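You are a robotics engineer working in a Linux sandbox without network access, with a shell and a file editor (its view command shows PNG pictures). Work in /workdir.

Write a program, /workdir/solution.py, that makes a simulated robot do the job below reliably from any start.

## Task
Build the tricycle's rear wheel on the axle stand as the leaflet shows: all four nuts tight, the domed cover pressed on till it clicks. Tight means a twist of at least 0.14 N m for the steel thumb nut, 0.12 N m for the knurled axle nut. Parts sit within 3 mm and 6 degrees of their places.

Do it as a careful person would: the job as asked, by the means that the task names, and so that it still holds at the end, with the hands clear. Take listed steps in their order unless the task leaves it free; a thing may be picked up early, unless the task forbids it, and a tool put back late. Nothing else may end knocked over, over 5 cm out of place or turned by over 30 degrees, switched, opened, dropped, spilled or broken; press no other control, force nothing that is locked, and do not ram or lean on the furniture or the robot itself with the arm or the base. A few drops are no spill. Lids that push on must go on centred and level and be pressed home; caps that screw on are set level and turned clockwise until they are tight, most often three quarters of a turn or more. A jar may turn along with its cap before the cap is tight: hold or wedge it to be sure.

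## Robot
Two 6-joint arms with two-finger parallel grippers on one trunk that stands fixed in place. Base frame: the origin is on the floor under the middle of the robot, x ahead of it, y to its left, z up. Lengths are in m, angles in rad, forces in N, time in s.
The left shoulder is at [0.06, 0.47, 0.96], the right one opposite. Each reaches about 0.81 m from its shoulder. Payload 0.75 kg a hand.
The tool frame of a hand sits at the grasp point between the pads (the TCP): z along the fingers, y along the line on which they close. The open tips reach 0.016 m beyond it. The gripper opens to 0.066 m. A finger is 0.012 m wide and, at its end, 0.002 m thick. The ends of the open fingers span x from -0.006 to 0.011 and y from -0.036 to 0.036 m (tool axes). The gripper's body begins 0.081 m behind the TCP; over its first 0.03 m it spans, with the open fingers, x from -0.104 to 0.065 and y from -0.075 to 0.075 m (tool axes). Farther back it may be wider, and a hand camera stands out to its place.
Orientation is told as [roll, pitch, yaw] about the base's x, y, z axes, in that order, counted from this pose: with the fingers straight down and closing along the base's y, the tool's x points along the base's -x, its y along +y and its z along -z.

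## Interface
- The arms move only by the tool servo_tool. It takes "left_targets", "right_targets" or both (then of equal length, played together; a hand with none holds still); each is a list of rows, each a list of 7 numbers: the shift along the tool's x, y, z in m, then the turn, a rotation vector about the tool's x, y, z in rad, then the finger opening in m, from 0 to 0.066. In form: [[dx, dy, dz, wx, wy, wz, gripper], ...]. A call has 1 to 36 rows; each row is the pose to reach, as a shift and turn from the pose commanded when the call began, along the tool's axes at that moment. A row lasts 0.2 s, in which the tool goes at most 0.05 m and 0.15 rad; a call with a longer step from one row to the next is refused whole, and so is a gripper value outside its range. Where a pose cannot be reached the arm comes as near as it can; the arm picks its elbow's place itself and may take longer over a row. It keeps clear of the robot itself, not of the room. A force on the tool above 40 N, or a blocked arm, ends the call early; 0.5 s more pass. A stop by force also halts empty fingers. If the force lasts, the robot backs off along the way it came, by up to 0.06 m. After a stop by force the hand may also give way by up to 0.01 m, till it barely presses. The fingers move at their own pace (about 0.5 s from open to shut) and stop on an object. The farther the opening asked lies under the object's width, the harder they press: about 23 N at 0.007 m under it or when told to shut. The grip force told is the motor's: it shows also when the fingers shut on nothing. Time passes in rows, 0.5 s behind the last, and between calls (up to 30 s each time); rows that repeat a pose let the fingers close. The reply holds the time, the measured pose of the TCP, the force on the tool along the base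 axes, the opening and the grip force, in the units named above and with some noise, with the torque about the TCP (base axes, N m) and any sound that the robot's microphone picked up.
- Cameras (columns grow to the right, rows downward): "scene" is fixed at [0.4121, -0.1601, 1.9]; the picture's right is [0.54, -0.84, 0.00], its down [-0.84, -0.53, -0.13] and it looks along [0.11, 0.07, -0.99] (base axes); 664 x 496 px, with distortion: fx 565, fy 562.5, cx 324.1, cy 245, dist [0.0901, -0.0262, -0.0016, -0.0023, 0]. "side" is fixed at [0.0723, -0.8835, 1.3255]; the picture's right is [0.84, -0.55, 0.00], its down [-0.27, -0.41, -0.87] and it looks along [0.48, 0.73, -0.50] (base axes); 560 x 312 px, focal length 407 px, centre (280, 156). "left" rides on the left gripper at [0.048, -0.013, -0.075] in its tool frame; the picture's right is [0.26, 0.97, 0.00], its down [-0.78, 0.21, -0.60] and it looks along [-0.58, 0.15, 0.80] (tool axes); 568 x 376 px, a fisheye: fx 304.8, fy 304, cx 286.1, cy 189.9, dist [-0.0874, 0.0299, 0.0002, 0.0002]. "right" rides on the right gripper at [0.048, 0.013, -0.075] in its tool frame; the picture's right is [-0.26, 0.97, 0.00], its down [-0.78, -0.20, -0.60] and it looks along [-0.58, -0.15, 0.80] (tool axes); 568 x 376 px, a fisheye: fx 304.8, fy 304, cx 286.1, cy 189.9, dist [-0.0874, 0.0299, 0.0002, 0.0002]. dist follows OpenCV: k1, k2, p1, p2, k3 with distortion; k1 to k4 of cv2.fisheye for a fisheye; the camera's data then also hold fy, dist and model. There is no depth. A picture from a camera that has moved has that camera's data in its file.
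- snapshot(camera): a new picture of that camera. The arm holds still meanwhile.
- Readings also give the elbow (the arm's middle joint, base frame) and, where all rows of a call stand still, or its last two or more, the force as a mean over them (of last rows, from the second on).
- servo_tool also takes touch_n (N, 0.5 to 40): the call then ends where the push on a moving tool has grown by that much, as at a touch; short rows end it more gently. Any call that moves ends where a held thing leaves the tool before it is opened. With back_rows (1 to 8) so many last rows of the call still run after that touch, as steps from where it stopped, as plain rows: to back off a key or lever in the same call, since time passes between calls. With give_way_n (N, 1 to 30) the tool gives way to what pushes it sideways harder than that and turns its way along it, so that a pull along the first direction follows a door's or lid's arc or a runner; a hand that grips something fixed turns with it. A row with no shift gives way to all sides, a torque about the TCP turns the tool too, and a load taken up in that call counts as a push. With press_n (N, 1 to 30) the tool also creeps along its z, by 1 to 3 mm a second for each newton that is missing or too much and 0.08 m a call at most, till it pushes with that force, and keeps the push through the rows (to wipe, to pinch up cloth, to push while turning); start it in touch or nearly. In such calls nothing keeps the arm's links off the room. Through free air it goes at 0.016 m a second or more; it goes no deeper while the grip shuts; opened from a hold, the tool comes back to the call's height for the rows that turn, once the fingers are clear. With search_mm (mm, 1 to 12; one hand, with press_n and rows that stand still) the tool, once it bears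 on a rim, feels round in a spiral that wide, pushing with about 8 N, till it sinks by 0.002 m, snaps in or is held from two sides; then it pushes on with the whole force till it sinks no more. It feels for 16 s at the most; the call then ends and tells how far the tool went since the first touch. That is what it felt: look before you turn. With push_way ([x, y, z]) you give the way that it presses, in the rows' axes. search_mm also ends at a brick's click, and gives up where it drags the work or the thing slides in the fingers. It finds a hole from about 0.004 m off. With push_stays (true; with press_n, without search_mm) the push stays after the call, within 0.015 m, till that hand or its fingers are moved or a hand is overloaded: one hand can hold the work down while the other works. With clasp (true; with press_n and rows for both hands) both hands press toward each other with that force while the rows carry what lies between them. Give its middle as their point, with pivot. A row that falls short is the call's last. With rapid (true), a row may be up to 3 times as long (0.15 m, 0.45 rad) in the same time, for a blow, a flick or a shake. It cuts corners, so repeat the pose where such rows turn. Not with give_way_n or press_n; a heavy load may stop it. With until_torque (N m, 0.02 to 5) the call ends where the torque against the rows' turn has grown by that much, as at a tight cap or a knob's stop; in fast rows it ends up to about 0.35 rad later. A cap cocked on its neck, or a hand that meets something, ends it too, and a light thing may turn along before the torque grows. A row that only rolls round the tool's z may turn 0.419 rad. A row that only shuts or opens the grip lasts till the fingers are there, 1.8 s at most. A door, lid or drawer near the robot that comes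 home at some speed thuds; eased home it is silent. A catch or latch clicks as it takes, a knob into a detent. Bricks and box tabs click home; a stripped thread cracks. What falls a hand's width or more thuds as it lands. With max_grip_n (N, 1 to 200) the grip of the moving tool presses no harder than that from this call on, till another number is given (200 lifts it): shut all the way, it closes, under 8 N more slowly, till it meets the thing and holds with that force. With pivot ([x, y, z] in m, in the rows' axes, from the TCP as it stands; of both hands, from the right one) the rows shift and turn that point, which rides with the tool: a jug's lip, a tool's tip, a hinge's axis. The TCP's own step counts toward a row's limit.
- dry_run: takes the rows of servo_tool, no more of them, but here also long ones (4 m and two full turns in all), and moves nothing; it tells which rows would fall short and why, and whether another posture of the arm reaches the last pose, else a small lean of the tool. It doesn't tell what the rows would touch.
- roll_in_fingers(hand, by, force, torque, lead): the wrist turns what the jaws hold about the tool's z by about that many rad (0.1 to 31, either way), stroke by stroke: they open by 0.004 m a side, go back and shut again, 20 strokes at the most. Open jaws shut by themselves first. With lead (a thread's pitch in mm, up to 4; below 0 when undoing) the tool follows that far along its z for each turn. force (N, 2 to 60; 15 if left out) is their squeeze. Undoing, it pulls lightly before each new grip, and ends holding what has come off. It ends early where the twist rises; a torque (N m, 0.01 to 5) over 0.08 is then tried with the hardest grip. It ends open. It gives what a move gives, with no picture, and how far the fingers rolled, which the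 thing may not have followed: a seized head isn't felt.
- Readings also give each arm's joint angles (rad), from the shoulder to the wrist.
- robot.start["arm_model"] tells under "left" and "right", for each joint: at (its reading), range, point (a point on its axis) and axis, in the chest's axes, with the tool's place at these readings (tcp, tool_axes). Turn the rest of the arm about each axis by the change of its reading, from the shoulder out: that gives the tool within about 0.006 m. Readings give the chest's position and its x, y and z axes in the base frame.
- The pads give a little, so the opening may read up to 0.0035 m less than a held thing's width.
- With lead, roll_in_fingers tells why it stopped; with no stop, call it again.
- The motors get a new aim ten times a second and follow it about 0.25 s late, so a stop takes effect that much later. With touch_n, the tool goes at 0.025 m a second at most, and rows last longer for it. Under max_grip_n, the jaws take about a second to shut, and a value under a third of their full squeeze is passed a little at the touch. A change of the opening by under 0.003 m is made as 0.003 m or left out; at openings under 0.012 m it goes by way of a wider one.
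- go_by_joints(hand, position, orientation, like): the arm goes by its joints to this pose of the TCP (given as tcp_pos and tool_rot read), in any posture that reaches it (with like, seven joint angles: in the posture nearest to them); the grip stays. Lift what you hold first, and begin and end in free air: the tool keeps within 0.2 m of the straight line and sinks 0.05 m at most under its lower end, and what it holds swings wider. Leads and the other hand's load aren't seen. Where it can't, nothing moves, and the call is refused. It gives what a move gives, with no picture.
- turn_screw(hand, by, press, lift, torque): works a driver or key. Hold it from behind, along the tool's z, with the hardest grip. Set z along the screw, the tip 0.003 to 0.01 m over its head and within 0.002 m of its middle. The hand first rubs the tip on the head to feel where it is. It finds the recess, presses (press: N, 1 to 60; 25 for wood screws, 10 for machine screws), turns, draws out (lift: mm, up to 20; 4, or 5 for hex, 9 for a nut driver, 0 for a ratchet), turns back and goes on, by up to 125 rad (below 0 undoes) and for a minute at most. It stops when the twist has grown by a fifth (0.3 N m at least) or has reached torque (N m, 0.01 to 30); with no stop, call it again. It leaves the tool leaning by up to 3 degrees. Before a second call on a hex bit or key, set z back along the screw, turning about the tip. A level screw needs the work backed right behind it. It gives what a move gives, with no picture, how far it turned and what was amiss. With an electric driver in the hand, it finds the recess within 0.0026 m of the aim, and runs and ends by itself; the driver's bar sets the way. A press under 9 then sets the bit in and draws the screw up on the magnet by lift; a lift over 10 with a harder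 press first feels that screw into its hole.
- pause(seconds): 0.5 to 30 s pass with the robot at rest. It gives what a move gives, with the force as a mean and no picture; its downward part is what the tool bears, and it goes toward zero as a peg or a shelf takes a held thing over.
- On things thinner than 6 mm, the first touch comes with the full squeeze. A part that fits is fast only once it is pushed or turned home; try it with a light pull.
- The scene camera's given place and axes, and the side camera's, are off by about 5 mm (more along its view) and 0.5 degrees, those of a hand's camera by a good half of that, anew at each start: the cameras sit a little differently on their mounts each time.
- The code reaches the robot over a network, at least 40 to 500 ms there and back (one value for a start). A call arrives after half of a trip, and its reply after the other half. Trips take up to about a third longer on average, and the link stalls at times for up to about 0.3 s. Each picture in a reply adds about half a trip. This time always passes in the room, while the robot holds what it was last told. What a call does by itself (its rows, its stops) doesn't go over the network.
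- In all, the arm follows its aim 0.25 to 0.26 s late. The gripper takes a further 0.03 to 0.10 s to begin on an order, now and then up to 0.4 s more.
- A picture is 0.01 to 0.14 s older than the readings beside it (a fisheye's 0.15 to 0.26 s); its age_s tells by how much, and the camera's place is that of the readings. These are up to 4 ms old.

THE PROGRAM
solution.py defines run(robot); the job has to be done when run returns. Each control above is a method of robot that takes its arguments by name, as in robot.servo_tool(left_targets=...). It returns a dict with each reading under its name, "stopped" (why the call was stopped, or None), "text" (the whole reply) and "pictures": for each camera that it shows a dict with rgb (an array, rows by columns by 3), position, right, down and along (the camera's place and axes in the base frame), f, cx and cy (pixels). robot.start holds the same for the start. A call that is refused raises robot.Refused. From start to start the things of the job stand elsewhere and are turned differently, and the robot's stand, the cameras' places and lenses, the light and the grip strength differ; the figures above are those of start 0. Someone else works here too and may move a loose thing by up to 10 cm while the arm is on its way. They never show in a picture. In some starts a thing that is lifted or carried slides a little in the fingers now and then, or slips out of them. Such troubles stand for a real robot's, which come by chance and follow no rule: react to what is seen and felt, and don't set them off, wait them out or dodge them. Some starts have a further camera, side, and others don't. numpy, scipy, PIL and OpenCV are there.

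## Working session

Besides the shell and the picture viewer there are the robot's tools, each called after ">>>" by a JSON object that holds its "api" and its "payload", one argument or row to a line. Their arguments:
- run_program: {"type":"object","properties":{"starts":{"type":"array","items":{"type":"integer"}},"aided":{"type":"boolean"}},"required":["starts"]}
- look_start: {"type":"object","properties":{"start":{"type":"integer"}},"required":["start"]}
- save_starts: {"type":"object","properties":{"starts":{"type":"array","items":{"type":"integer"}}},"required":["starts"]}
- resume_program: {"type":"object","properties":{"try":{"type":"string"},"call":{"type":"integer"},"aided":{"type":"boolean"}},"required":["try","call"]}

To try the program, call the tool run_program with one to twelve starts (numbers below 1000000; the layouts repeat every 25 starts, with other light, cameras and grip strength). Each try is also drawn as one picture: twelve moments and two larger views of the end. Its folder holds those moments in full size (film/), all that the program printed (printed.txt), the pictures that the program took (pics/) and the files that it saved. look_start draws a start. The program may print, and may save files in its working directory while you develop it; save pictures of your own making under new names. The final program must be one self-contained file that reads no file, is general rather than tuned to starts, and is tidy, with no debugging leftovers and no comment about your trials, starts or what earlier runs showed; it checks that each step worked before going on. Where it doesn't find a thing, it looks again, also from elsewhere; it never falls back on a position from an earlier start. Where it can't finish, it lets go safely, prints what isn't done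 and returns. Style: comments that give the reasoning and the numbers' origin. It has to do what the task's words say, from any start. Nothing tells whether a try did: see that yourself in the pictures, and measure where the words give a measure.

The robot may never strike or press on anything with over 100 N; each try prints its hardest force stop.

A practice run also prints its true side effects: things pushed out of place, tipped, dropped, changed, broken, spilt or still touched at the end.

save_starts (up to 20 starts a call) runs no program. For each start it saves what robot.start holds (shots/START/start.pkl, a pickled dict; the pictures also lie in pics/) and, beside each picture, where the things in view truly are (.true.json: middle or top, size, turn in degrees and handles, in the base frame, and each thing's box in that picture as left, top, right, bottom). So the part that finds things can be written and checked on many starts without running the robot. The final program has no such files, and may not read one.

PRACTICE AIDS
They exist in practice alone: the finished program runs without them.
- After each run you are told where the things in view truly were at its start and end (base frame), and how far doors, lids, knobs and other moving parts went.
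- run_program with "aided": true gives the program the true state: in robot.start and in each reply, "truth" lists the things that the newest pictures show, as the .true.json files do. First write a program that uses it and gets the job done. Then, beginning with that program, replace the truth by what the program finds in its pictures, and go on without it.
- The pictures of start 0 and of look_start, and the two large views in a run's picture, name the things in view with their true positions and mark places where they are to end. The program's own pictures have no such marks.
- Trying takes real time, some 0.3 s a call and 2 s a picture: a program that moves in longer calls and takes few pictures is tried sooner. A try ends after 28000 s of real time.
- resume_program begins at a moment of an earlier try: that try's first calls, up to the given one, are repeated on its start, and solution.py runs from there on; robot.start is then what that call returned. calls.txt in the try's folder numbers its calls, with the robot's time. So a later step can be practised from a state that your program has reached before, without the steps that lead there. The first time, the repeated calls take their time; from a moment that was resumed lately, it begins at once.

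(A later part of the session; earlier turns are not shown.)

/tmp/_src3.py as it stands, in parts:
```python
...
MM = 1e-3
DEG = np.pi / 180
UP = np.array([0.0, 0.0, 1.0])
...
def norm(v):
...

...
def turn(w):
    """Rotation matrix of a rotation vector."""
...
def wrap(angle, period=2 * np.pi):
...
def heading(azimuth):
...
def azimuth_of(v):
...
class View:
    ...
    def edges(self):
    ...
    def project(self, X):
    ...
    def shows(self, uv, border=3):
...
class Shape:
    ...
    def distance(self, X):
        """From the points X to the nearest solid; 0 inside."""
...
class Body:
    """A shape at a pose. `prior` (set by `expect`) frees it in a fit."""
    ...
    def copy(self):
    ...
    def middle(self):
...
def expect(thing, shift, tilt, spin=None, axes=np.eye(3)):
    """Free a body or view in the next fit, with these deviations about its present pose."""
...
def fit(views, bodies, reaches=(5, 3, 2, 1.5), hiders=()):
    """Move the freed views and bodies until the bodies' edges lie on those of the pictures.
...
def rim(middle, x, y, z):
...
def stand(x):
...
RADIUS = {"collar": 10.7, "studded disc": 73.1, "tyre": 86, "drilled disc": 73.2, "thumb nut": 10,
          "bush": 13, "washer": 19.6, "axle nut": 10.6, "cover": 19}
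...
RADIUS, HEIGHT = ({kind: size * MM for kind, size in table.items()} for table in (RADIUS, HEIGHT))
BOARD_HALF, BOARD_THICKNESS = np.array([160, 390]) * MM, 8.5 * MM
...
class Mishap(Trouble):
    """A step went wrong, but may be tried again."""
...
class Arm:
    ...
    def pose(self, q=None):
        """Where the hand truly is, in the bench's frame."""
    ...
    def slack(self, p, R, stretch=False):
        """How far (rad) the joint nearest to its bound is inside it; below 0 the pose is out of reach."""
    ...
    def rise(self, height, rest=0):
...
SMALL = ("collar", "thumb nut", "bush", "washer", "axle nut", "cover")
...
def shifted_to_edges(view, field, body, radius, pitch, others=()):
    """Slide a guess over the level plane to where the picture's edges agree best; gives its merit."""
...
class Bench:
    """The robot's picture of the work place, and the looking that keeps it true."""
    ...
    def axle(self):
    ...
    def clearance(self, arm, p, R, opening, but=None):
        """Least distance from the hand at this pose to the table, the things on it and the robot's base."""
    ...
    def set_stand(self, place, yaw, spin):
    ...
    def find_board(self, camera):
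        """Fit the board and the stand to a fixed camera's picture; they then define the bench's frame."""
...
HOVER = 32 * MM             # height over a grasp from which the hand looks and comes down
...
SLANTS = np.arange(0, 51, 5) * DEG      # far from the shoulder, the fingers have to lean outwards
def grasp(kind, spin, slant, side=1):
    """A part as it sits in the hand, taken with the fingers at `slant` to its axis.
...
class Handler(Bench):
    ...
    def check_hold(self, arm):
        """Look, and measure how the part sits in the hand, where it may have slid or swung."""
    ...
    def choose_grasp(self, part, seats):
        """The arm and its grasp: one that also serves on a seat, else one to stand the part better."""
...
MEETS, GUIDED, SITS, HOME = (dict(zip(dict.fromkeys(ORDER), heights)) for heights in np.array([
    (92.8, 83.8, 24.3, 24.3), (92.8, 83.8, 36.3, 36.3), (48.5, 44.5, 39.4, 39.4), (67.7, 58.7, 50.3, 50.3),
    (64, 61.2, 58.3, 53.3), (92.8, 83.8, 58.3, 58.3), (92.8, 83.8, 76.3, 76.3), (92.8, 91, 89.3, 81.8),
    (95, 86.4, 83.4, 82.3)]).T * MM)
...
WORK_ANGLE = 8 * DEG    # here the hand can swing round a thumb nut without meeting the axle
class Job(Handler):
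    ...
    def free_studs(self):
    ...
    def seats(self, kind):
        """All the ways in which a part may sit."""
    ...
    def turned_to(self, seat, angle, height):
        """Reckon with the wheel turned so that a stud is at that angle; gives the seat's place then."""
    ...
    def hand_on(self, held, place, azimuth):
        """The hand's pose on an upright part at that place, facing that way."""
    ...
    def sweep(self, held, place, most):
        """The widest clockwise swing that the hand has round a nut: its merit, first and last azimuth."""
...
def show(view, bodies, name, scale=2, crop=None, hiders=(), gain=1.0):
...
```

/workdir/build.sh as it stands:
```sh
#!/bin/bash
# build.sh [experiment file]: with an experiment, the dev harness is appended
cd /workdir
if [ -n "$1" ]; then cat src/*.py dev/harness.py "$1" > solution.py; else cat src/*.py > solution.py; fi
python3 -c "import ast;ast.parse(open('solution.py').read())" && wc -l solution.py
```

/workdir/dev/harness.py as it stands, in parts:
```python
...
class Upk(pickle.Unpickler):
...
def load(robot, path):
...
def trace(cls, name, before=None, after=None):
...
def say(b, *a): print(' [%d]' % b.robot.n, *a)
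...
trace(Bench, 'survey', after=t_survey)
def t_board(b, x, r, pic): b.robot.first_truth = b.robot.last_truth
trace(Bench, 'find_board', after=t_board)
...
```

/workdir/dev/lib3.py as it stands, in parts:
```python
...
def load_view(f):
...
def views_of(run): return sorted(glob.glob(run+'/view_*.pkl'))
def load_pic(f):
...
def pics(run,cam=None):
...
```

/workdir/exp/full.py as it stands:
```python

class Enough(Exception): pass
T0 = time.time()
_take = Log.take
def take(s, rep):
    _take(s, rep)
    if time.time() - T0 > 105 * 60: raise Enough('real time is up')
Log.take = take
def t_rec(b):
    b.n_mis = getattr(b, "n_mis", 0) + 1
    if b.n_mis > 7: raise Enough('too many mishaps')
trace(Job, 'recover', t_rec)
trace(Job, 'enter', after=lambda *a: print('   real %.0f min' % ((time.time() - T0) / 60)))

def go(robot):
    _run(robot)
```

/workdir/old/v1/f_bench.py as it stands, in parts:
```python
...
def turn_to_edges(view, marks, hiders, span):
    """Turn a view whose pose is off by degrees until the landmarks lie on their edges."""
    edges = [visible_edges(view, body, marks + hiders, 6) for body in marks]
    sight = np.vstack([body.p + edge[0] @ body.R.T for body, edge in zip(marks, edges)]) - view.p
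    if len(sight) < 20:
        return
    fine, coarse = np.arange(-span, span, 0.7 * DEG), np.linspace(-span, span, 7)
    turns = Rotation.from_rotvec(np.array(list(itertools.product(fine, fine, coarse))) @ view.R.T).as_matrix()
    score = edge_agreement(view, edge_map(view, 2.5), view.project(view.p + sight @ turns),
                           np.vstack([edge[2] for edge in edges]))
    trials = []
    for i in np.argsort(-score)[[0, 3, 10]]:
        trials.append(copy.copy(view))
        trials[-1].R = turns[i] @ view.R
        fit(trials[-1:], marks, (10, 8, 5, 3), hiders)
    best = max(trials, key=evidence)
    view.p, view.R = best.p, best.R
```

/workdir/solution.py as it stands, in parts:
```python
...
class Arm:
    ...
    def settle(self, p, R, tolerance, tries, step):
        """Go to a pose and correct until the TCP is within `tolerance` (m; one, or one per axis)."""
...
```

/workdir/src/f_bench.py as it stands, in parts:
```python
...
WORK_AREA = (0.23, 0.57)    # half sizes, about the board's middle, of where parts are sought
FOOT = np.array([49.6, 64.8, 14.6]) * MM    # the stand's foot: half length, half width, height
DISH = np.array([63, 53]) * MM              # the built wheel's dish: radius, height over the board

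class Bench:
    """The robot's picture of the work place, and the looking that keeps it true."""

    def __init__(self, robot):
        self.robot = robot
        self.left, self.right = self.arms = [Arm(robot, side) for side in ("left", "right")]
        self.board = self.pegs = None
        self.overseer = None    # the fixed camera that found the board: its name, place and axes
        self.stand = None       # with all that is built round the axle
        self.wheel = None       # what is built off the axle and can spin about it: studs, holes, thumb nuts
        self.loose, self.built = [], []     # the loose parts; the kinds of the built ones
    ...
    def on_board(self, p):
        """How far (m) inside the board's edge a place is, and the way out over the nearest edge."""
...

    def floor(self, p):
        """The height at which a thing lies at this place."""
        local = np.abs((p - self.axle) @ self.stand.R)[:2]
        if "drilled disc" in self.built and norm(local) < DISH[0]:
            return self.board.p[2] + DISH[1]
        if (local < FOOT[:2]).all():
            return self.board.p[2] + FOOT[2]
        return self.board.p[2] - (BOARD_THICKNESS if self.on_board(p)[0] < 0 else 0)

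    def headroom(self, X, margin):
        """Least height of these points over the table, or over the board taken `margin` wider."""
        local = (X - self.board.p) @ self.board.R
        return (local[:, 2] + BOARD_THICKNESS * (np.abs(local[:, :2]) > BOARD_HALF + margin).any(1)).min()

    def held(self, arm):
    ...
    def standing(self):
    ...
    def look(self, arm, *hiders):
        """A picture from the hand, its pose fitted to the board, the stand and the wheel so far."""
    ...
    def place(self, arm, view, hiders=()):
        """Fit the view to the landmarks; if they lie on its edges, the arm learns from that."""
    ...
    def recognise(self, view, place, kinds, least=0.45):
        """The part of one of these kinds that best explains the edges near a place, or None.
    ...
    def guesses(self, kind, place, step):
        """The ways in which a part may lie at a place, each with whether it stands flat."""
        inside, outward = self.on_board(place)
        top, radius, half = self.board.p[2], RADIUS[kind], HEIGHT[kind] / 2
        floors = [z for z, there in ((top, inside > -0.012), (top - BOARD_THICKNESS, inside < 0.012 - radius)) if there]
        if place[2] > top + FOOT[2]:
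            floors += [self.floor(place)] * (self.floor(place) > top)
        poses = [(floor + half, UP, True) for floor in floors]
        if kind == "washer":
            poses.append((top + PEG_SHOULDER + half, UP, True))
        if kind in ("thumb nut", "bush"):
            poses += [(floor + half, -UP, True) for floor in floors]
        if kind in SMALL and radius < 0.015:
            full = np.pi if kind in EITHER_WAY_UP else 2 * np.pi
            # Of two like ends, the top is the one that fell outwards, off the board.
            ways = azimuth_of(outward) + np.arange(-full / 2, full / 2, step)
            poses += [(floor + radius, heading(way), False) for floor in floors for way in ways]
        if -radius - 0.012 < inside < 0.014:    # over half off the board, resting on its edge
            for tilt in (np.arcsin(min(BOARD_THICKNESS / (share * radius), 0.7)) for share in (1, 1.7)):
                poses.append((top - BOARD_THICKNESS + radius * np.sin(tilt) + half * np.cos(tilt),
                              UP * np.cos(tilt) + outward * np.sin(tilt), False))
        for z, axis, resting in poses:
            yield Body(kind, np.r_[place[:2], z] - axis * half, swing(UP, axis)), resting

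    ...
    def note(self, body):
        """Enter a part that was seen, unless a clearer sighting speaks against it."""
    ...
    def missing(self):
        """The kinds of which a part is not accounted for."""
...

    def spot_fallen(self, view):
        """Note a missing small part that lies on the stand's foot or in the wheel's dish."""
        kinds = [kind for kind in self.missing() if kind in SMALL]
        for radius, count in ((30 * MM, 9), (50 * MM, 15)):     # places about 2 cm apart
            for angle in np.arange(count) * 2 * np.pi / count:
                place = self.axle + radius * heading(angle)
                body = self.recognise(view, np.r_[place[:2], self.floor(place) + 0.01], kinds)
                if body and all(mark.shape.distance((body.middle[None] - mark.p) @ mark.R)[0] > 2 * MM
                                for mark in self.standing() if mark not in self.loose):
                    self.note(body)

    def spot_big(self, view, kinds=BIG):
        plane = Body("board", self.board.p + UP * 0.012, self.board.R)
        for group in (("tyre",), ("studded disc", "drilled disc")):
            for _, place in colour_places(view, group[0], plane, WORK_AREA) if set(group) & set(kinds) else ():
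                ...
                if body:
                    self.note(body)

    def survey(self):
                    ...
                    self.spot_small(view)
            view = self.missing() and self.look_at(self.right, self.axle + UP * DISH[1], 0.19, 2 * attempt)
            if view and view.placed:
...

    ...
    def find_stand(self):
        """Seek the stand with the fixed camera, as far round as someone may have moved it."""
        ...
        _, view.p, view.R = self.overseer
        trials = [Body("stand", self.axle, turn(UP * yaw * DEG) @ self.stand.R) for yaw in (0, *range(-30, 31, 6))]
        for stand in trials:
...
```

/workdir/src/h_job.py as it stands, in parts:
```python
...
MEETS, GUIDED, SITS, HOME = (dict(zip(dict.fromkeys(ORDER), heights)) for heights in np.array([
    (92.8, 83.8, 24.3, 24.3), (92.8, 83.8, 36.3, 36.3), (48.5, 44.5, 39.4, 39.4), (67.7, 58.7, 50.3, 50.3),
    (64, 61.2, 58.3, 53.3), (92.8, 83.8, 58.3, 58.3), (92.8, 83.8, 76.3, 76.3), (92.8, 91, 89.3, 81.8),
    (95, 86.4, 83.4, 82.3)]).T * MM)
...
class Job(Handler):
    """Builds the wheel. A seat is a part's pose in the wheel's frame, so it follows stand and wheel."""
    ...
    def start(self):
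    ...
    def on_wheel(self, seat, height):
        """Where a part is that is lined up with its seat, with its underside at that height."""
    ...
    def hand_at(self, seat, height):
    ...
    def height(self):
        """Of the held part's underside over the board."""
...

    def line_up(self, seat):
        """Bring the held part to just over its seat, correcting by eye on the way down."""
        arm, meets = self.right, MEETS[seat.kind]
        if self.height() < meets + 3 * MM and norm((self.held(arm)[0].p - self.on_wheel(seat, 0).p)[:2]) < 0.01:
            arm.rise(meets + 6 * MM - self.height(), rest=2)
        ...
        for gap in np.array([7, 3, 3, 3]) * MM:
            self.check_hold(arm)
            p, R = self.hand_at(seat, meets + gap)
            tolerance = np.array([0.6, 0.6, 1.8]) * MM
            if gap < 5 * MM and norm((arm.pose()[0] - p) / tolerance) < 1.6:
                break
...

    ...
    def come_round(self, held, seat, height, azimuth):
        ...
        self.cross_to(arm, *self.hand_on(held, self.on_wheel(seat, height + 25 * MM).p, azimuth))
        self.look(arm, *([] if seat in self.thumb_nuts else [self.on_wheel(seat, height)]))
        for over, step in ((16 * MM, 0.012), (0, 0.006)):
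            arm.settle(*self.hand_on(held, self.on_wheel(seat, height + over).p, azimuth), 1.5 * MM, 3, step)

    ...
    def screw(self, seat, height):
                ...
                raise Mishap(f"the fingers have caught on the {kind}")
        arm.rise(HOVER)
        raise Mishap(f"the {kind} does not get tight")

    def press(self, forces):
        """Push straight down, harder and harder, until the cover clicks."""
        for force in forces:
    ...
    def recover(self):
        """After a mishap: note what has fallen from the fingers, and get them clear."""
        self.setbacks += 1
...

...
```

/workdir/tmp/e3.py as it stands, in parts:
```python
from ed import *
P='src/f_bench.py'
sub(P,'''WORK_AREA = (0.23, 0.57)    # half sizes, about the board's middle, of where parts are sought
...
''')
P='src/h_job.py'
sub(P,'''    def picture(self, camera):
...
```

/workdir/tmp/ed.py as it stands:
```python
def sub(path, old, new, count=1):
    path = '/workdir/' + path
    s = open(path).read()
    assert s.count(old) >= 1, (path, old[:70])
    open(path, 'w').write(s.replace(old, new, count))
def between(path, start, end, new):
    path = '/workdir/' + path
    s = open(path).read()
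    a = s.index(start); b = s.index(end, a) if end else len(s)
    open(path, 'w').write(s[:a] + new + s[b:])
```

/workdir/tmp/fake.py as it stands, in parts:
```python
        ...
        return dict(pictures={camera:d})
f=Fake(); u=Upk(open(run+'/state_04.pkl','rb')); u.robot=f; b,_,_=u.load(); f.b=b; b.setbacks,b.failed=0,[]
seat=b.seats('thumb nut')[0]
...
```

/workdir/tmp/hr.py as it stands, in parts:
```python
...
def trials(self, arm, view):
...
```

View /workdir/tmp/p.png

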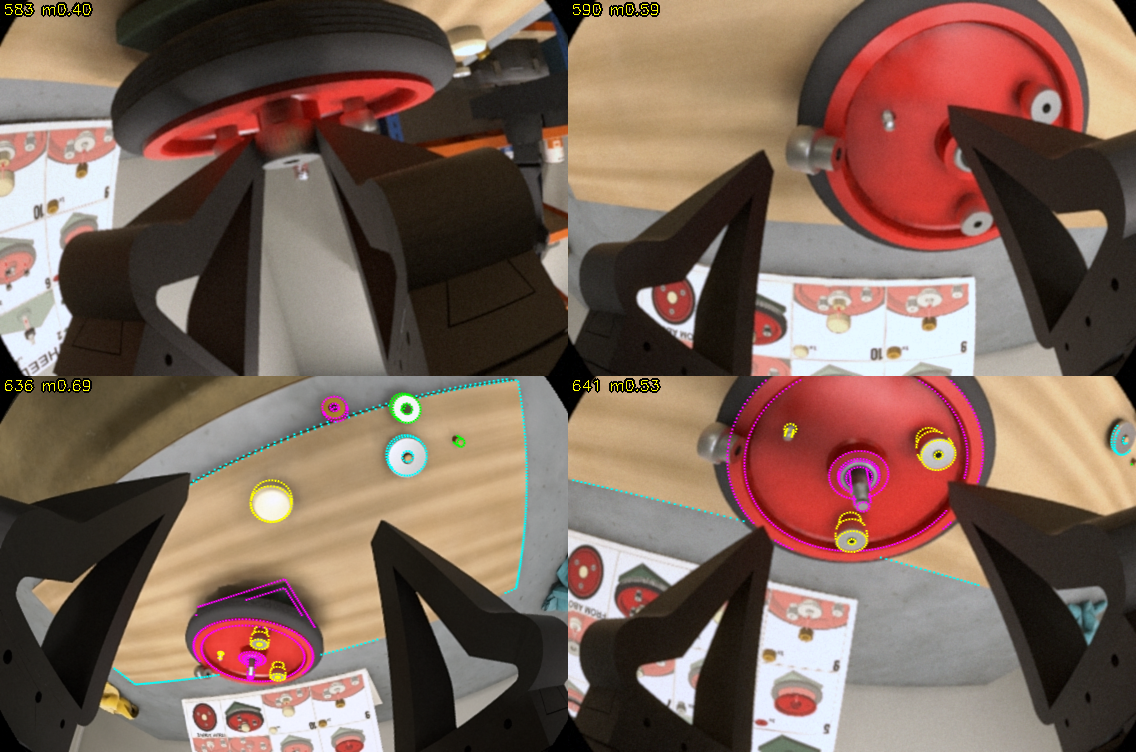

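```bash
cd /workdir/tmp; cat > e4.py <<'EOF'
from ed import *
P='src/f_bench.py'
between(P,'FOOT = np.array','\n\nclass Bench','')
between(P,'    def floor(self, p):','    def headroom','''    def floor(self, p):
        """The height of what lies under a point: table, board, the stand's foot, the wheel's dish or its rim."""
        x, y, z = np.abs((p - self.axle) @ self.stand.R) / MM
        if "drilled disc" in self.built and np.hypot(x, y) < 86 and z > 53:
            return self.board.p[2] + (53 if np.hypot(x, y) < 63 else 62) * MM
        if x < 50 and y < 65 and z > 14.6:
            return self.board.p[2] + 14.6 * MM
        return self.board.p[2] - (BOARD_THICKNESS if self.on_board(p)[0] < 0 else 0)

''')
sub(P,'''        if place[2] > top + FOOT[2]:
            floors += [self.floor(place)] * (self.floor(place) > top)
''','''        floors += [self.floor(place)] * int(self.floor(place) > top)
''')
sub(P,'''        """Note a missing small part that lies on the stand's foot or in the wheel's dish."""''','''        """Note a missing small part that lies on the stand's foot or on the wheel."""''')
sub(P,'((30 * MM, 9), (50 * MM, 15)):     # places','((30 * MM, 9), (50 * MM, 15), (72 * MM, 22)):     # places')
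sub(P,'''                place = self.axle + radius * heading(angle)
                body = self.recognise(view, np.r_[place[:2], self.floor(place) + 0.01], kinds)
''','''                place = self.axle + radius * heading(angle) + UP * 0.1
                body = self.recognise(view, np.r_[place[:2], self.floor(place) + 0.01], kinds)
''')
sub(P,'self.axle + UP * DISH[1], 0.19','self.axle + UP * 0.05, 0.19')
EOF
python3 e4.py; cat > fall.py <<'EOF'
import sys; sys.path.insert(0,'/workdir/dev')
from lib3 import *
run='/workdir/runs/039_start63'
ims=[]
for n in (588,590,592,641,643,657,659):
    v,b=load_view(run+'/view_%03d.pkl'%n)
    old=[(x.kind,np.round((x.p-b.axle)*1e3),round(x.tilt/DEG),round(x.merit)) for x in b.loose if x.kind=='thumb nut']
    b.loose=[x for x in b.loose if x.kind!='thumb nut']
    t=time.process_time(); b.spot_fallen(v)
    new=[x for x in b.loose if x.kind=='thumb nut']
    print(n,'dist %.2f'%norm(v.p-b.axle),old,b.missing(),[(np.round((x.middle-b.axle)*1e3),round(x.tilt/DEG),round(x.merit),round(x.all_round,2)) for x in new],'cpu %.1f'%(time.process_time()-t))
    if new and len(ims)<2:
        c=v.project(new[0].middle); ims.append(cv2.resize(show(v,new,None,4,(c[0]-50,c[1]-40,c[0]+50,c[1]+40)),(400,320)))
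        b.failed=[]
        try: arm,held=b.choose_grasp(new[0],b.seats('thumb nut')); print('   grasp',arm.side,np.arccos(-held.R[2,2])/DEG)
        except Trouble as t: print('   ',t)
if ims: cv2.imwrite('/workdir/tmp/p.png',np.hstack(ims))
EOF
python3 fall.py
```

```text
588 dist 0.19 [] [] [(array([15., 23., 64.]), 86, 2, np.float64(0.46))] cpu 7.6
    neither hand can get at the thumb nut
590 dist 0.21 [] ['thumb nut'] [] cpu 6.6
592 dist 0.36 [] ['thumb nut'] [] cpu 4.7
641 dist 0.22 [] ['thumb nut'] [] cpu 6.7
643 dist 0.36 [] ['thumb nut'] [] cpu 4.5
657 dist 0.37 [] [] [(array([-47.,  31.,  72.]), 0, 9, np.float64(0.51))] cpu 3.7
   grasp right 19.999999999999993
659 dist 0.36 [] ['thumb nut'] [] cpu 4.4
```

```bash
cd /workdir/tmp; cat > fall2.py <<'EOF'
import sys; sys.path.insert(0,'/workdir/dev')
from lib3 import *
run='/workdir/runs/039_start63'
ims=[]
for n in (590,641):
    v,b=load_view(run+'/view_%03d.pkl'%n)
    b.loose=[x for x in b.loose if x.kind!='thumb nut']
    place=b.axle+b.board.R@np.array([0,-0.072,0.072])*np.array([1,1,1])
    if v.shows(v.project(place))==0: print('hidden')
    x=b.recognise(v,place,['thumb nut'],0.1)
    print(n,x and (np.round((x.middle-b.axle)*1e3),round(x.tilt/DEG),round(x.merit),round(x.all_round,2),round(x.match,2),x.seen))
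    c=v.project(place); ims.append(cv2.resize(show(v,[x] if x else [],None,4,(c[0]-50,c[1]-40,c[0]+50,c[1]+40)),(400,320)))
cv2.imwrite('/workdir/tmp/p.png',np.hstack(ims))
EOF
python3 fall2.py
```

```text
590 (array([  1., -78.,  72.]), 94, 34, np.float64(0.32), np.float64(0.36), 126)
641 (array([  3., -69.,  72.]), 90, 20, np.float64(0.22), np.float64(0.31), 104)
```

View /workdir/tmp/p.png

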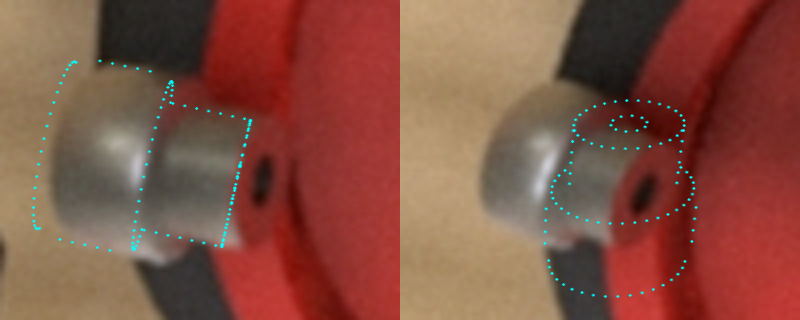

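```bash
cd /workdir/tmp; cat > e5.py <<'EOF'
from ed import *
P='src/f_bench.py'
between(P,'    def floor(self, p):','        if x < 50 and','''    def floor(self, p):
        """The height of what lies under a point: the wheel's dish, the stand's foot, the board or the table."""
        x, y, z = np.abs((p - self.axle) @ self.stand.R) / MM
        if "drilled disc" in self.built and np.hypot(x, y) < 63 and z > 53:
            return self.board.p[2] + 53 * MM
''')
between(P,'    def spot_fallen','    def spot_big','''    def spot_fallen(self, view):
        """Note a missing small part that lies on the stand's foot or in the wheel's dish."""
        kinds = [kind for kind in self.missing() if kind in SMALL]
        for radius, count in ((30 * MM, 9), (50 * MM, 15)):     # places about 2 cm apart
            for angle in np.arange(count) * 2 * np.pi / count:
                place = self.axle + radius * heading(angle) + UP * 0.1
                body = self.recognise(view, np.r_[place[:2], self.floor(place) + 0.01], kinds)
                if body and body.seen > 50 and self.floor(body.middle) > self.board.p[2] and all(
                        mark.shape.distance((body.middle[None] - mark.p) @ mark.R)[0] > 2 * MM
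                        for mark in self.standing() if mark not in self.loose):     # and is not a built one
                    self.note(body)

''')
P='src/h_job.py'
sub(P,'''    def line_up(self, seat):''','''    def check_stand(self):
        """Chance lays under 0.2 of an outline on edges. After three setbacks the fixed camera is believed."""
        if self.stand.seen > 60 and self.stand.match < 0.22 and self.setbacks < 3:
            raise Mishap("the stand is not where it was")

    def off_seat(self, seat):
        return norm((self.held(self.right)[0].p - self.on_wheel(seat, 0).p)[:2])

    def line_up(self, seat):''')
sub(P,'''norm((self.held(arm)[0].p - self.on_wheel(seat, 0).p)[:2]) < 0.01:''','''self.off_seat(seat) < 0.01:''')
sub(P,'''            self.check_hold(arm)
            p, R = self.hand_at(seat, meets + gap)
''','''            self.check_hold(arm)
            self.check_stand()
            p, R = self.hand_at(seat, meets + gap)
''')
sub(P,'''            self.check_hold(arm)
            if self.height() < GUIDED[kind]:
''','''            self.check_hold(arm)
            self.check_stand()
            if self.height() < GUIDED[kind] and self.off_seat(seat) < 6 * MM:
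''')
sub(P,'''        self.look(arm, *([] if seat in self.thumb_nuts else [self.on_wheel(seat, height)]))
''','''        self.look(arm, *([] if seat in self.thumb_nuts else [self.on_wheel(seat, height)]))
        self.check_stand()
''')
sub(P,'''        """After a mishap: note what has fallen from the fingers, and get them clear."""''','''        """After a mishap: note what has fallen from the fingers, get them clear, and see where the stand is."""''')
sub(P,'''                    arm.rise(HOVER)

    def mount''','''                    arm.rise(HOVER)
        with contextlib.suppress(Mishap):
            self.find_stand()

    def mount''')
EOF
python3 e5.py; python3 fall.py; grep -h "slide_on" ../runs/039_*/out.txt | awk '{gsub(/[\[\]]/," "); e=sqrt($3*$3+$4*$4); if (e>3) print}' | head -20
```

```text
588 dist 0.19 [] ['thumb nut'] [] cpu 3.7
590 dist 0.21 [] ['thumb nut'] [] cpu 3.1
592 dist 0.36 [] ['thumb nut'] [] cpu 2.5
641 dist 0.22 [] ['thumb nut'] [] cpu 3.7
643 dist 0.36 [] ['thumb nut'] [] cpu 2.5
657 dist 0.37 [] ['thumb nut'] [] cpu 2.1
659 dist 0.36 [] ['thumb nut'] [] cpu 2.5
  158    slide_on   3.3 -0.4 41.9  tilt   0.1 -0.5 -0.3 
  582    slide_on  -1.7 -3.1 59.6  tilt  -0.3 -0.3 -0.4 
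```

```bash
cd /workdir/tmp; cat > e6.py <<'EOF'
from ed import *
P='src/h_job.py'
sub(P,'self.off_seat(seat) < 6 * MM:','self.off_seat(seat) < 0.3 * RADIUS[kind]:')
EOF
python3 e6.py; cat > fs.py <<'EOF'
import sys; sys.path.insert(0,'/workdir/dev')
from lib3 import *
rng=np.random.default_rng(0)
Bench.rest=lambda *a:0
class R:
    last_truth=[]; n=0; truth={}
    def snapshot(s,camera): return dict(pictures={camera:s.pic})
for run in sorted(glob.glob('/workdir/runs/039_*')):
    r=R(); r.start=pickle.load(open(run+'/start.pkl','rb')); P=pics(run,'scene'); r.pic=load_pic(P[1])
    b=Job(r); b.find_board('scene'); out=[]
    for stage in (0,1):
        if stage:
            over=b.overseer; u=Upk(open(sorted(glob.glob(run+'/state_[01]?.pkl'))[-1],'rb')); u.robot=r; b=u.load()[0]; b.overseer=over; r.pic=load_pic(P[-1])
        p0,y0=b.axle.copy(),azimuth_of(b.stand.R[:,0])
        for d in (0,0.02,0.09):
            b.set_stand(p0+d*heading(rng.uniform(0,7)),y0+rng.uniform(-.2,.2)*(d>0),0)
            t=time.process_time(); b.find_stand()
            out.append('%4.1f/%3.0f'%(norm(b.axle-p0)/MM,wrap(azimuth_of(b.stand.R[:,0])-y0)/DEG))
    print(run[-2:],len(b.built),' '.join(out),'cpu %.1f'%(time.process_time()-t),flush=True)
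EOF
sed -i 's/^def t_board(b, x, r, pic)/def t_board(b, x, r, camera)/' ../dev/harness.py; python3 fs.py
```

```text
53 11  0.0/  0  0.2/  0  0.2/  0  0.0/  0  3.9/ -7  4.0/ -4 cpu 1.7
57 11  0.0/  0  1.0/ -0  1.4/ -0  0.0/  0  2.0/ 16  2.2/ 33 cpu 1.4
58 11  0.0/  0  0.1/ -0  0.1/  0  6.7/  1  6.7/  0  6.8/ -5 cpu 1.6
63 6  0.0/  0  0.7/ -0  0.8/  0  0.0/  0  1.9/ -1  2.0/ -1 cpu 1.6
64 2  0.0/  0  0.5/  1  0.5/  0  0.0/  0  1.4/  1  0.9/ -5 cpu 1.4
65 11  0.0/  0  0.5/ -0  0.5/ -0  0.0/  0  2.5/ 16  2.4/ 16 cpu 1.8
69 11  0.0/  0  0.4/  0  0.4/ -0  0.0/  0  2.7/-25  2.8/-17 cpu 1.5
71 11  0.0/  0  0.6/  0  0.7/  0  0.0/  0  3.6/  5  3.7/  6 cpu 1.6
73 11  0.0/  0  0.4/  0  0.4/ -0  0.0/  0  5.8/ 26  5.7/ 41 cpu 1.6
79 7  0.0/  0  0.7/ -0  0.6/ -0 41.0/  5 40.9/  3 41.0/-15 cpu 1.6
86 11  0.0/  0  0.4/ -1  0.4/ -0  0.0/  0  2.1/  1  2.1/  6 cpu 1.7
93 11  0.0/  0  0.1/ -1  0.2/ -1  0.0/  0  1.4/ -2  1.3/ -2 cpu 1.6
```

```bash
cd /workdir/tmp; cat > e7.py <<'EOF'
from ed import *
P='src/f_bench.py'
between(P,'        trials = [Body("stand", self.axle',None,'''        trials = []
        for turned, reach in [(0, 0)] + [(turned * DEG, 0.11) for turned in (0, -8, 8, -16, 16)]:
            stand = self.stand.copy()
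            stand.R = turn(UP * turned) @ stand.R
            shifted_to_edges(view, view.edges(), stand, reach, 2 * MM)
            fit([view], [expect(stand, (3 * MM, 3 * MM, 0.1 * MM), 0.001, 0.05)], (3, 2, 1.5))
            trials.append((stand.all_round - reach - 0.2 * abs(turned), turned, stand))     # less change is likelier
        _, turned, stand = max(trials, key=lambda trial: trial[0])
        if stand.all_round > 0.3 and norm(stand.p - self.axle) > 9 * MM:    # up to there, the hands see it better
            self.set_stand(stand.p, azimuth_of(stand.R[:, 0]), azimuth_of(self.wheel.R[:, 0]) + turned)
''')
EOF
python3 e7.py; python3 fs.py; cat > z73.py <<'EOF'
import sys; sys.path.insert(0,'/workdir/dev')
from lib3 import *
_place=[c.cell_contents for c in Bench.place.__closure__ if getattr(c.cell_contents,'__name__','')=='place'][0]
import re
for run in sorted(glob.glob('/workdir/runs/039_*')):
    for f in views_of(run):
        u=Upk(open(f,'rb')); u.robot=None; v,b=u.load()
        if v.placed or norm((b.right.pose(v.q)[0]-b.axle)[:2])>0.12 or not np.allclose(b.right.q,v.q): continue
        v,b=load_view(f); p0=b.right.pose()[0]; a0=b.axle.copy(); t=time.process_time()
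        _place(b,b.right,v)
        print(run[-2:],f[-7:-4],b.right.held and b.right.held.kind,'placed',v.placed,'m %.2f stand %.2f n %d'%(v.match,b.stand.match,b.stand.seen),(b.right.pose()[0]-p0)/MM,(b.axle-a0)/MM,'ALARM'*(b.stand.seen>60 and b.stand.match<0.22),'cpu %.1f'%(time.process_time()-t))
EOF
python3 z73.py
```

```text
53 11  0.0/  0  0.1/ -0  0.2/  0  0.0/  0  3.9/ 10  4.0/ -4 cpu 0.8
57 11  0.0/  0  1.2/ -0  1.4/ -0  0.0/  0  2.0/ -9  2.2/  4 cpu 0.7
58 11  0.0/  0  0.0/  0  0.1/  0  0.0/  0  6.9/  2  6.8/ -5 cpu 0.8
63 6  0.0/  0  0.7/ -0  0.7/ -0  0.0/  0  1.8/ -0  1.7/  1 cpu 0.9
64 2  0.0/  0  0.4/ -1  0.5/ -0  0.0/  0  1.4/ -1  1.2/ -4 cpu 0.7
65 11  0.0/  0  0.5/ -0  0.4/  0  0.0/  0  2.5/ -9  2.4/ 12 cpu 0.8
69 11  0.0/  0  0.4/ -0  0.4/ -0  0.0/  0  2.7/ -1  2.8/  5 cpu 0.8
71 11  0.0/  0  0.6/  0  0.6/  0  0.0/  0  3.6/  7  3.6/  9 cpu 0.8
73 11  0.0/  0  0.4/ -0  0.4/  0  0.0/  0  5.8/  1  5.6/ 18 cpu 0.8
79 7  0.0/  0  0.7/ -0  0.6/ -0 40.9/  1 41.0/ -9 41.0/-10 cpu 0.8
86 11  0.0/  0  0.3/ -0  0.4/ -1  0.0/  0  2.2/  3  2.2/  2 cpu 0.8
93 11  0.0/  0  0.1/ -1  0.1/ -0  0.0/  0  1.4/  0  1.8/ -7 cpu 0.8
53 095 studded disc placed False m 0.00 stand 0.00 n 0 [0. 0. 0.] [0. 0. 0.]  cpu 0.3
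53 101 studded disc placed False m 0.00 stand 0.00 n 0 [0. 0. 0.] [0. 0. 0.]  cpu 0.3
53 106 studded disc placed False m 0.00 stand 0.00 n 0 [0. 0. 0.] [0. 0. 0.]  cpu 0.3
53 114 studded disc placed False m 0.00 stand 0.00 n 0 [0. 0. 0.] [0. 0. 0.]  cpu 0.3
57 072 studded disc placed False m 0.00 stand 0.00 n 0 [0. 0. 0.] [0. 0. 0.]  cpu 0.0
57 078 studded disc placed False m 0.00 stand 0.00 n 0 [0. 0. 0.] [0. 0. 0.]  cpu 0.0Traceback (most recent call last):
  File "/workdir/tmp/z73.py", line 11, in <module>
    print(run[-2:],f[-7:-4],b.right.held and b.right.held.kind,'placed',v.placed,'m %.2f stand %.2f n %d'%(v.match,b.stand.match,b.stand.seen),(b.right.pose()[0]-p0)/MM,(b.axle-a0)/MM,'ALARM'*(b.stand.seen>60 and b.stand.match<0.22),'cpu %.1f'%(time.process_time()-t))
                                                                                                                                                                                        ~~~~~~~^^~~~~~~~~~~~~~~~~~~~~~~~~~~~~~~~~~~~~~~~
TypeError: can't multiply sequence by non-int of type 'numpy.bool'
```

```bash
cd /workdir/tmp; sed -i "s/'ALARM'\*(b.stand.seen>60 and b.stand.match<0.22)/'ALARM'*int(b.stand.seen>60 and b.stand.match<0.22)/" z73.py; python3 z73.py | grep -v "n 0 "
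```

```text
57 145 None placed False m 0.00 stand 0.13 n 223 [0. 0. 0.] [0. 0. 0.] ALARM cpu 1.0
58 535 None placed False m 0.00 stand 0.14 n 372 [0. 0. 0.] [0. 0. 0.] ALARM cpu 1.5
58 544 None placed False m 0.00 stand 0.32 n 408 [0. 0. 0.] [0. 0. 0.]  cpu 1.5
58 546 None placed False m 0.00 stand 0.29 n 459 [0. 0. 0.] [0. 0. 0.]  cpu 1.8
58 548 None placed False m 0.00 stand 0.21 n 371 [0. 0. 0.] [0. 0. 0.] ALARM cpu 1.5
58 559 None placed False m 0.00 stand 0.29 n 389 [0. 0. 0.] [0. 0. 0.]  cpu 1.6
58 561 None placed True m 0.35 stand 0.36 n 440 [ 15.1   9.2 -10.1] [-10.4  -7.4   0. ]  cpu 1.8
58 563 None placed False m 0.00 stand 0.20 n 369 [0. 0. 0.] [0. 0. 0.] ALARM cpu 1.6
58 575 None placed True m 0.36 stand 0.31 n 410 [ 2.8 -0.6  2.8] [ -8.8 -10.    0. ]  cpu 1.6
58 679 bush placed True m 0.35 stand 0.23 n 385 [-0.5 -0.2 -4.5] [-7.   1.5  0. ]  cpu 1.8
73 722 None placed True m 0.57 stand 0.49 n 504 [-0.2 -0.8 -4.8] [-1.6  2.   0. ]  cpu 2.0
73 733 None placed True m 0.58 stand 0.48 n 505 [ 0.1 -0.6 -4.9] [-0.7  3.   0. ]  cpu 2.0
73 744 None placed True m 0.55 stand 0.50 n 504 [ 0.2 -0.4 -4.9] [-0.4  4.6  0. ]  cpu 2.0
73 755 None placed True m 0.57 stand 0.44 n 497 [-0.4 -0.7 -4.8] [-0.6  3.9  0. ]  cpu 1.9
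79 487 bush placed False m 0.00 stand 0.09 n 347 [0. 0. 0.] [0. 0. 0.] ALARM cpu 1.7
79 490 bush placed False m 0.00 stand 0.11 n 388 [0. 0. 0.] [0. 0. 0.] ALARM cpu 1.8
79 492 bush placed False m 0.00 stand 0.10 n 387 [0. 0. 0.] [0. 0. 0.] ALARM cpu 1.7
79 497 bush placed False m 0.00 stand 0.16 n 238 [0. 0. 0.] [0. 0. 0.] ALARM cpu 1.8
79 501 None placed False m 0.00 stand 0.15 n 421 [0. 0. 0.] [0. 0. 0.] ALARM cpu 1.7
93 215 drilled disc placed False m 0.00 stand 0.49 n 4 [0. 0. 0.] [0. 0. 0.]  cpu 0.1
```

```bash
cd /workdir; python3 tmp/vw.py 39/58 535 544 561 679; sed -n '/state 06/,/state 08/p' runs/039_start58/out.txt | cut -c1-150 | head -70
```

```text
535 stand [37.  -2.8 -0. ] placed False [('cover', array([-150.,  -27.,   -0.]), 0)]
544 stand [37.  -2.8 -0. ] placed False [('cover', array([-150.,  -27.,   -0.]), 0)]
561 stand [37.  -2.8 -0. ] placed False [('cover', array([-150.,  -27.,   -0.]), 0)]
679 stand [41.5 -7.1 -0. ] placed False [('cover', array([-155.,  -23.,   -0.]), 0)]
== state 06 at call 439, t=852, cpu=83
   real 36 min
 [439] turn wheel from -27 by -43
      settle 3 [0.6 1.1 1.6] [ 0.3  0.  -0. ]
 [446]   closed 18.5 of 19.8 32.9 moved [-0.6 -1.5 -0.6]
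 [447]   glide   az 62 -> 16 (16) [ 1.7 -0.   0.4] Tz 0.21 w 18.5 t 865.9
 [451]   now at -72
 [462] survey: missing 0
 [465] pick thumb nut right at [-140.9   34.1   -0. ] tilt 0 slant 30 az 20 seat ease 0.95
 [475]   closed 18.7 of 19.8 32.9 moved [-0.2  0.9  0.1]
 [477]   hold m 0.87/0.83 n 102 shift [-0.5  0.3  0.5] turn [-0.2 -1.1 -0. ] w 18.7 est-true [-1.   1.  -0.8] z 31.3 tilt 1 yaw -3.0
 [477] put on thumb nut ease 0.92 angle 48
 [479]   hold m 0.80/0.75 n 103 shift [ 0.5 -0.1 -0.6] turn [-0.3  1.1 -0. ] w 18.7 est-true [ 0.3  0.9 -1. ] z 106.3 tilt 1 yaw 13.0
 [484]   hold m 0.82/0.78 n 102 shift [-0.5  0.2  0.5] turn [ 0.2 -0.8 -0. ] w 18.7 est-true [-1.   1.  -0.3] z 71.3 tilt 1 yaw 13.0
 [489]   hold m 0.82/0.78 n 103 shift [-0.3  0.   0.1] turn [ 0.1  0.  -0. ] w 18.7 est-true [-1.8  0.1  0.2] z 67.3 tilt 1 yaw 15.0
 [489]   line_up [ 0.1  0.8 67.5] tilt [ 0.  -0.2  0.4]
 [490]   slide_on [-0.5  0.5 58. ] tilt [ 0.1 -0.1  0.1]
 [491]   hold m 0.78/0.72 n 104 shift [-0.4  0.1  0.2] turn [-0.  -0.1 -0. ] w 18.7 est-true [-2.3  0.2  0.3] z 58.3 tilt 1 yaw 15.0
 [492]   glide   az 38 -> 22 (23) [-0.1  0.8  1. ] Tz 0.06 w 18.7 t 941.4
 [496]   gauge m 0.75/0.71 n 115 [-0.  -0.1 58.1] tilt 1.1 est-true [-1.9  0.8 -0.2] z 58.3 tilt 0 yaw 0.0
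 [496] screw
 [496] turn wheel from 46 by -38
 [508]   now at 5
 [514]   glide 0.07  az 83 -> -6 (-7) [1.4 6.7 2.4] Tz 0.08 w 18.7 t 977.9
 [524]   gauge m 0.77/0.74 n 143 [-0.6 -0.7 56.8] tilt 0.8 est-true [-2.   0.3 -0.5] z 57.3 tilt 0 yaw -138.0
 [529]   glide 0.07  az 83 -> -6 (-7) [0.3 6.8 2.1] Tz 0.08 w 18.5 t 1016.2
 [534]   glide   az -7 -> 79 (83) [  3.9 -33.3  -1.6] Tz -0.57 w 31.0 t 1029.5
 [535] view not placed
 [535]   gauge None
      settle 2 [2.4 1.4 0.9] [-0.  -0.1  0.5]
Trying again: the thumb nut is not between the fingers.
== state mishap538 at call 538, t=1039, cpu=102
 [544] view not placed
 [544]   gauge None
 [546] view not placed
 [546]   gauge None
 [546] screw
 [548] view not placed
      settle 3 [ 1.6 -1.3  4. ] [-0.1 -0.3 -0.2]
Trying again: the thumb nut is not between the fingers.
== state mishap553 at call 553, t=1069, cpu=110
 [559] view not placed
 [559]   gauge None
 [561] view not placed
 [561]   gauge None
 [561] screw
 [563] view not placed
      settle 3 [-0.9 -1.   0.8] [-0.  -0.2 -0.1]
Trying again: the thumb nut is not between the fingers.
== state mishap569 at call 569, t=1099, cpu=117
 [575] view not placed
 [575]   gauge None
 [577] stand shifted [ 4.2 -0.1  0. ] match 0.40/0.49
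 [577]   gauge None
 [577] screw
 [577] turn wheel from 47 by -39
 [579] stand shifted [ 0.8 -2.6  0. ] match 0.38/0.40
      settle 1 [-1.1 -0.3  1.3] [ 0.2 -0.1  0.1]
      settle 3 [-0.7 -0.1 -2.1] [-0.   0.3 -0. ]
 [589] stand shifted [-1.4  2.8  0. ] match 0.48/0.54
 [589]   now at 14
 [591] stand shifted [ 2.2 -4.1  0. ] match 0.37/0.45
 [602]   glide 0.07  az 82 -> -7 (-8) [2.1 6.8 1.9] Tz 0.06 w 18.7 t 1167.0
 [606]   gauge m 0.72/0.69 n 147 [-0.7 -0.3 54.3] tilt 0.9 est-true [18.2  7.8 -1. ] z 55.3 tilt 0 yaw 47.0
 [617]   gauge m 0.71/0.69 n 144 [-0.9  0.1 53.3] tilt 0.9 est-true [17.6  8.8 -1. ] z 54.3 tilt 0 yaw -49.0
 [624]   glide 0.07 STOP az 82 -> -7 (-8) [ 0.1 11.5  1.6] Tz -0.05 w 18.5 t 1226.3
      settle 1 [-0.5  1.5 -1.6] [0.2 0.2 0.3]
 [628]   glide 0.2 STOP az 82 -> 11 (-8) [ 1.8 30.1 -1.8] Tz -0.12 w 18.5 t 1237.6
      settle 3 [-1.2  1.  -2.5] [0.2 0.4 0.2]
 [634]   glide 0.2 STOP az 82 -> 5 (-8) [-0.3 32.5 -2.4] Tz -0.21 w 18.5 t 1251.8
```

View /workdir/tmp/p.png

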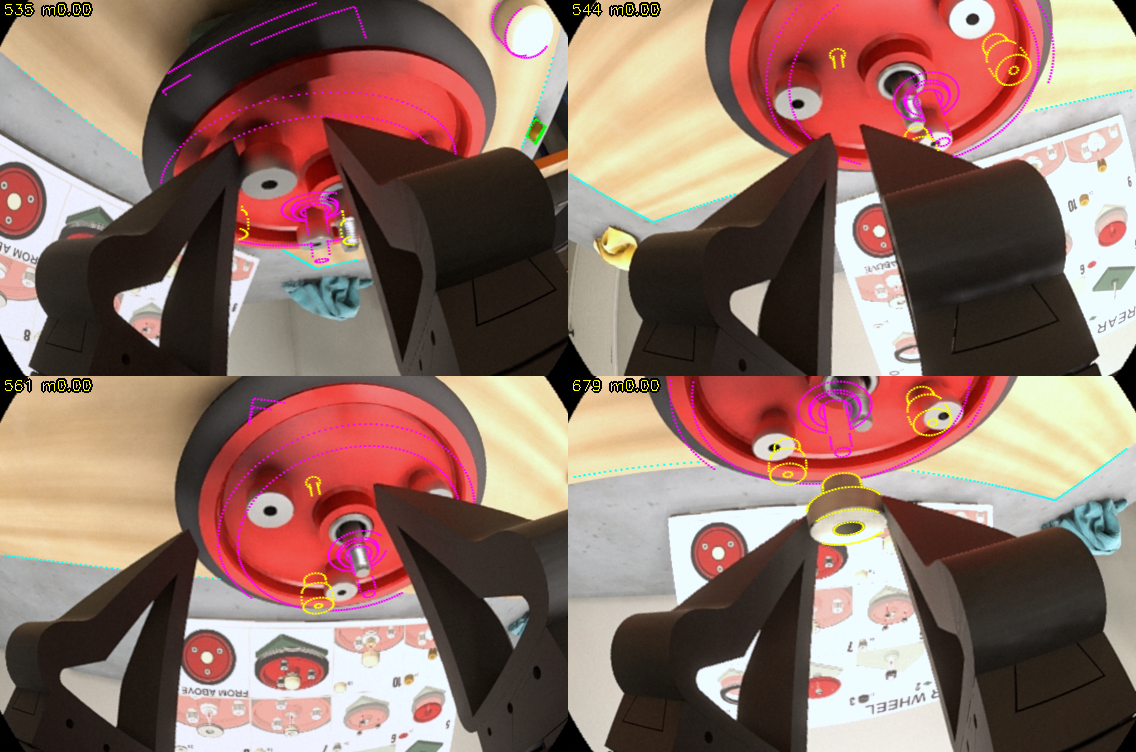

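```bash
cd /workdir; for d in runs/039_* runs/037_*; do awk -v d=${d: -11} '/screw$/{s=1} /tight after/{s=0} s&&/glide   az/{print d, $0}' $d/out.txt; done | awk '{l=$0; gsub(/[\[\]]/," "); e=sqrt($9*$9+$10*$10); if (e>6) print l}' | cut -c1-130; sed -n '/def screw/,/does not get tight/p' src/h_job.py | tail -22
```

```text
039_start53  [307]   glide   az 45 -> 77 (76) [-0.4  6.6 -3.1] Tz -0.07 w 24.6 t 578.1
039_start58  [534]   glide   az -7 -> 79 (83) [  3.9 -33.3  -1.6] Tz -0.57 w 31.0 t 1029.5
039_start65  [418]   glide   az -12 -> 75 (76) [-0.7 -7.9 -1.1] Tz -0.09 w 24.4 t 882.0
039_start73  [431]   glide   az 43 -> 77 (77) [-0.1  7.2 -2.6] Tz -0.04 w 25.1 t 808.8
            # Slowly: in a quick stroke the wrist lags, and the hand drags the loose stand along.
            bears = not self.glide(held, place - UP * 0.7 * MM, last, free=False, opening=0, until_torque=limit)
            self.check_grip(arm, kind)
            if bears and firm == 14:
                print(f"The {kind} is as tight as the fingers get it, but they slip before that twist shows.")
            if bears and (limit == twist or firm == 14):
                return self.let_go_of_nut(held, seat)
            firm += firm % 7 > 0 or bears
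            if firm:    # a nut that bears drags the wheel round; fingers that open less bring it back
                arm.push(0)
            else:
                place = self.follow_nut(held, seat, height)
            self.glide(held, place, first, opening=width + (SPARE / 2 if firm else SPARE), rapid=True)
            if count % 5 == 4 and not firm:
                nut = self.gauge(self.look(arm, self.on_wheel(seat, height)), seat)
                height = np.clip((height + nut.p[2] - self.axle[2]) / 2, home, SITS[kind]) if nut else height
            p, R = self.hand_on(held, self.on_wheel(seat, height).p, first)
            arm.settle(p, R, 2.5 * MM, 4, 0.006)
            if norm((arm.pose()[0] - p)[:2]) > 7 * MM:
                raise Mishap(f"the fingers have caught on the {kind}")
        arm.rise(HOVER)
        raise Mishap(f"the {kind} does not get tight")
```

```bash
cd /workdir/tmp; cat > sw.py <<'EOF'
import sys; sys.path.insert(0,'/workdir/dev')
from lib3 import *
for run in sorted(glob.glob('/workdir/runs/039_*')):
    if not os.path.exists(run+'/state_06.pkl'): continue
    b=load(None,run+'/state_06.pkl'); seat=b.free_studs()[0]; place=b.turned_to(seat,WORK_ANGLE,HOME['thumb nut'])
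    _,first,last,held=max(((*b.sweep(held,place,45*DEG),held) for held in (grasp('thumb nut',0,s) for s in SLANTS)),key=lambda w:w[0])
    az=np.linspace(first,last,7)
    print(run[-2:],'dist %.2f'%norm((place-b.right.shoulder)[:2]),'slant %.0f'%(np.arccos(-held.R[2,2])/DEG),'sweep %.0f..%.0f'%tuple((np.array([first,last])-azimuth_of(place-b.right.shoulder))/DEG),
      'clear',np.array([b.clearance(b.right,*b.hand_on(held,place,a),0.0298) for a in az])/MM,'slack',np.array([b.right.slack(*b.hand_on(held,place,a)) for a in az])*10)
EOF
python3 sw.py
```

```text
53 dist 0.64 slant 30 sweep 45..-45 clear [3.2 4.7 7.7 7.2 4.4 3.2 3.1] slack [1.6 2.5 3.  3.1 3.  2.5 1.5]
57 dist 0.64 slant 25 sweep 45..-45 clear [3.8 5.  7.8 7.4 4.7 3.7 3.2] slack [2.2 2.9 3.2 3.4 3.2 2.8 2.1]
58 dist 0.63 slant 25 sweep 45..-45 clear [3.8 5.  7.9 7.4 4.7 3.7 3.2] slack [1.7 2.4 2.9 3.  2.9 2.4 1.7]
63 dist 0.57 slant 15 sweep 45..-45 clear [4.8 5.8 8.4 7.9 5.6 4.5 2.6] slack [3.2 3.6 3.8 3.8 3.8 3.5 3.2]
65 dist 0.64 slant 30 sweep 45..-45 clear [3.2 4.7 7.7 7.2 4.4 3.2 3.1] slack [1.3 2.3 2.8 2.9 2.7 2.2 1.2]
69 dist 0.65 slant 25 sweep 45..-45 clear [3.8 5.  7.8 7.4 4.7 3.7 3.2] slack [1.7 2.5 2.9 3.  2.9 2.5 1.7]
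71 dist 0.63 slant 30 sweep 45..-45 clear [3.2 4.7 7.7 7.2 4.4 3.2 3.1] slack [1.9 2.8 3.3 3.5 3.3 2.9 2.1]
73 dist 0.63 slant 30 sweep 45..-45 clear [3.2 4.7 7.7 7.2 4.4 3.2 3.1] slack [1.6 2.5 3.  3.2 3.  2.5 1.6]
79 dist 0.44 slant 10 sweep 45..-45 clear [4.5 6.4 8.8 8.2 6.1 4.1 2.4] slack [5.2 4.7 4.4 4.3 4.4 4.7 5.2]
86 dist 0.59 slant 15 sweep 45..-45 clear [4.8 5.8 8.4 7.9 5.6 4.5 2.6] slack [2.4 2.8 3.1 3.2 3.1 2.9 2.5]
93 dist 0.51 slant 15 sweep 45..-45 clear [4.8 5.9 8.4 7.9 5.6 4.5 2.6] slack [5.5 5.4 4.9 4.7 4.9 5.4 5.5]
```

```bash
cd /workdir/tmp; cat > e8.py <<'EOF'
from ed import *
P='src/h_job.py'
sub(P,'''            if count % 5 == 4 and not firm:''','''            if norm(arm.pose()[0] - self.hand_on(held, place, first)[0]) > 12 * MM:
                raise Mishap(f"the fingers caught on something beside the {kind}")
            if count % 5 == 4 and not firm:''')
between(P,'            p, R = self.hand_on(held, self.on_wheel(seat, height).p, first)','        arm.rise(HOVER)\n        raise Mishap(f"the {kind} does not get','''            arm.settle(*self.hand_on(held, self.on_wheel(seat, height).p, first), 2.5 * MM, 4, 0.006)
''')
EOF
python3 e8.py; cd ..; cat >> dev/harness.py <<'EOF'

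def t_stand(b, x, r): say(b, 'find_stand moved', (b.axle - x) / MM)
trace(Bench, 'find_stand', lambda b: b.axle.copy(), t_stand)
EOF
sed -i 's/105 \* 60/125 * 60/' exp/full.py
sed -i "s/b.setbacks,b.failed=0,\[\]/b.setbacks,b.failed=0,[]; b.find_stand=lambda:0/" tmp/fake.py
python3 tmp/fake.py 2>&1 | tail -4 | cut -c1-200; ./build.sh exp/full.py; python3 -m pyflakes solution.py 2>&1 | head; awk 'length>120' src/*.py; grep -n "missing()" src/*.py dev/harness.py
```

```text
    ~~~~~~~~~~~~~~~~^^
  File "/tmp/_src3.py", line 1763, in check_stand
    raise Mishap("the stand is not where it was")
lib3.Mishap: the stand is not where it was
2334 solution.py
python3.13: No module named pyflakes
src/f_bench.py:303:        kinds = [kind for kind in self.missing() if kind in SMALL]
src/f_bench.py:333:                view = self.missing() and self.look_at(self.nearer_arm(place), place, 0.15)
src/f_bench.py:336:            view = self.missing() and self.look_at(self.right, self.axle + UP * 0.05, 0.19, 2 * attempt)
src/f_bench.py:339:            if not self.missing():
dev/harness.py:153:    say(b, 'survey: missing', b.missing())
```

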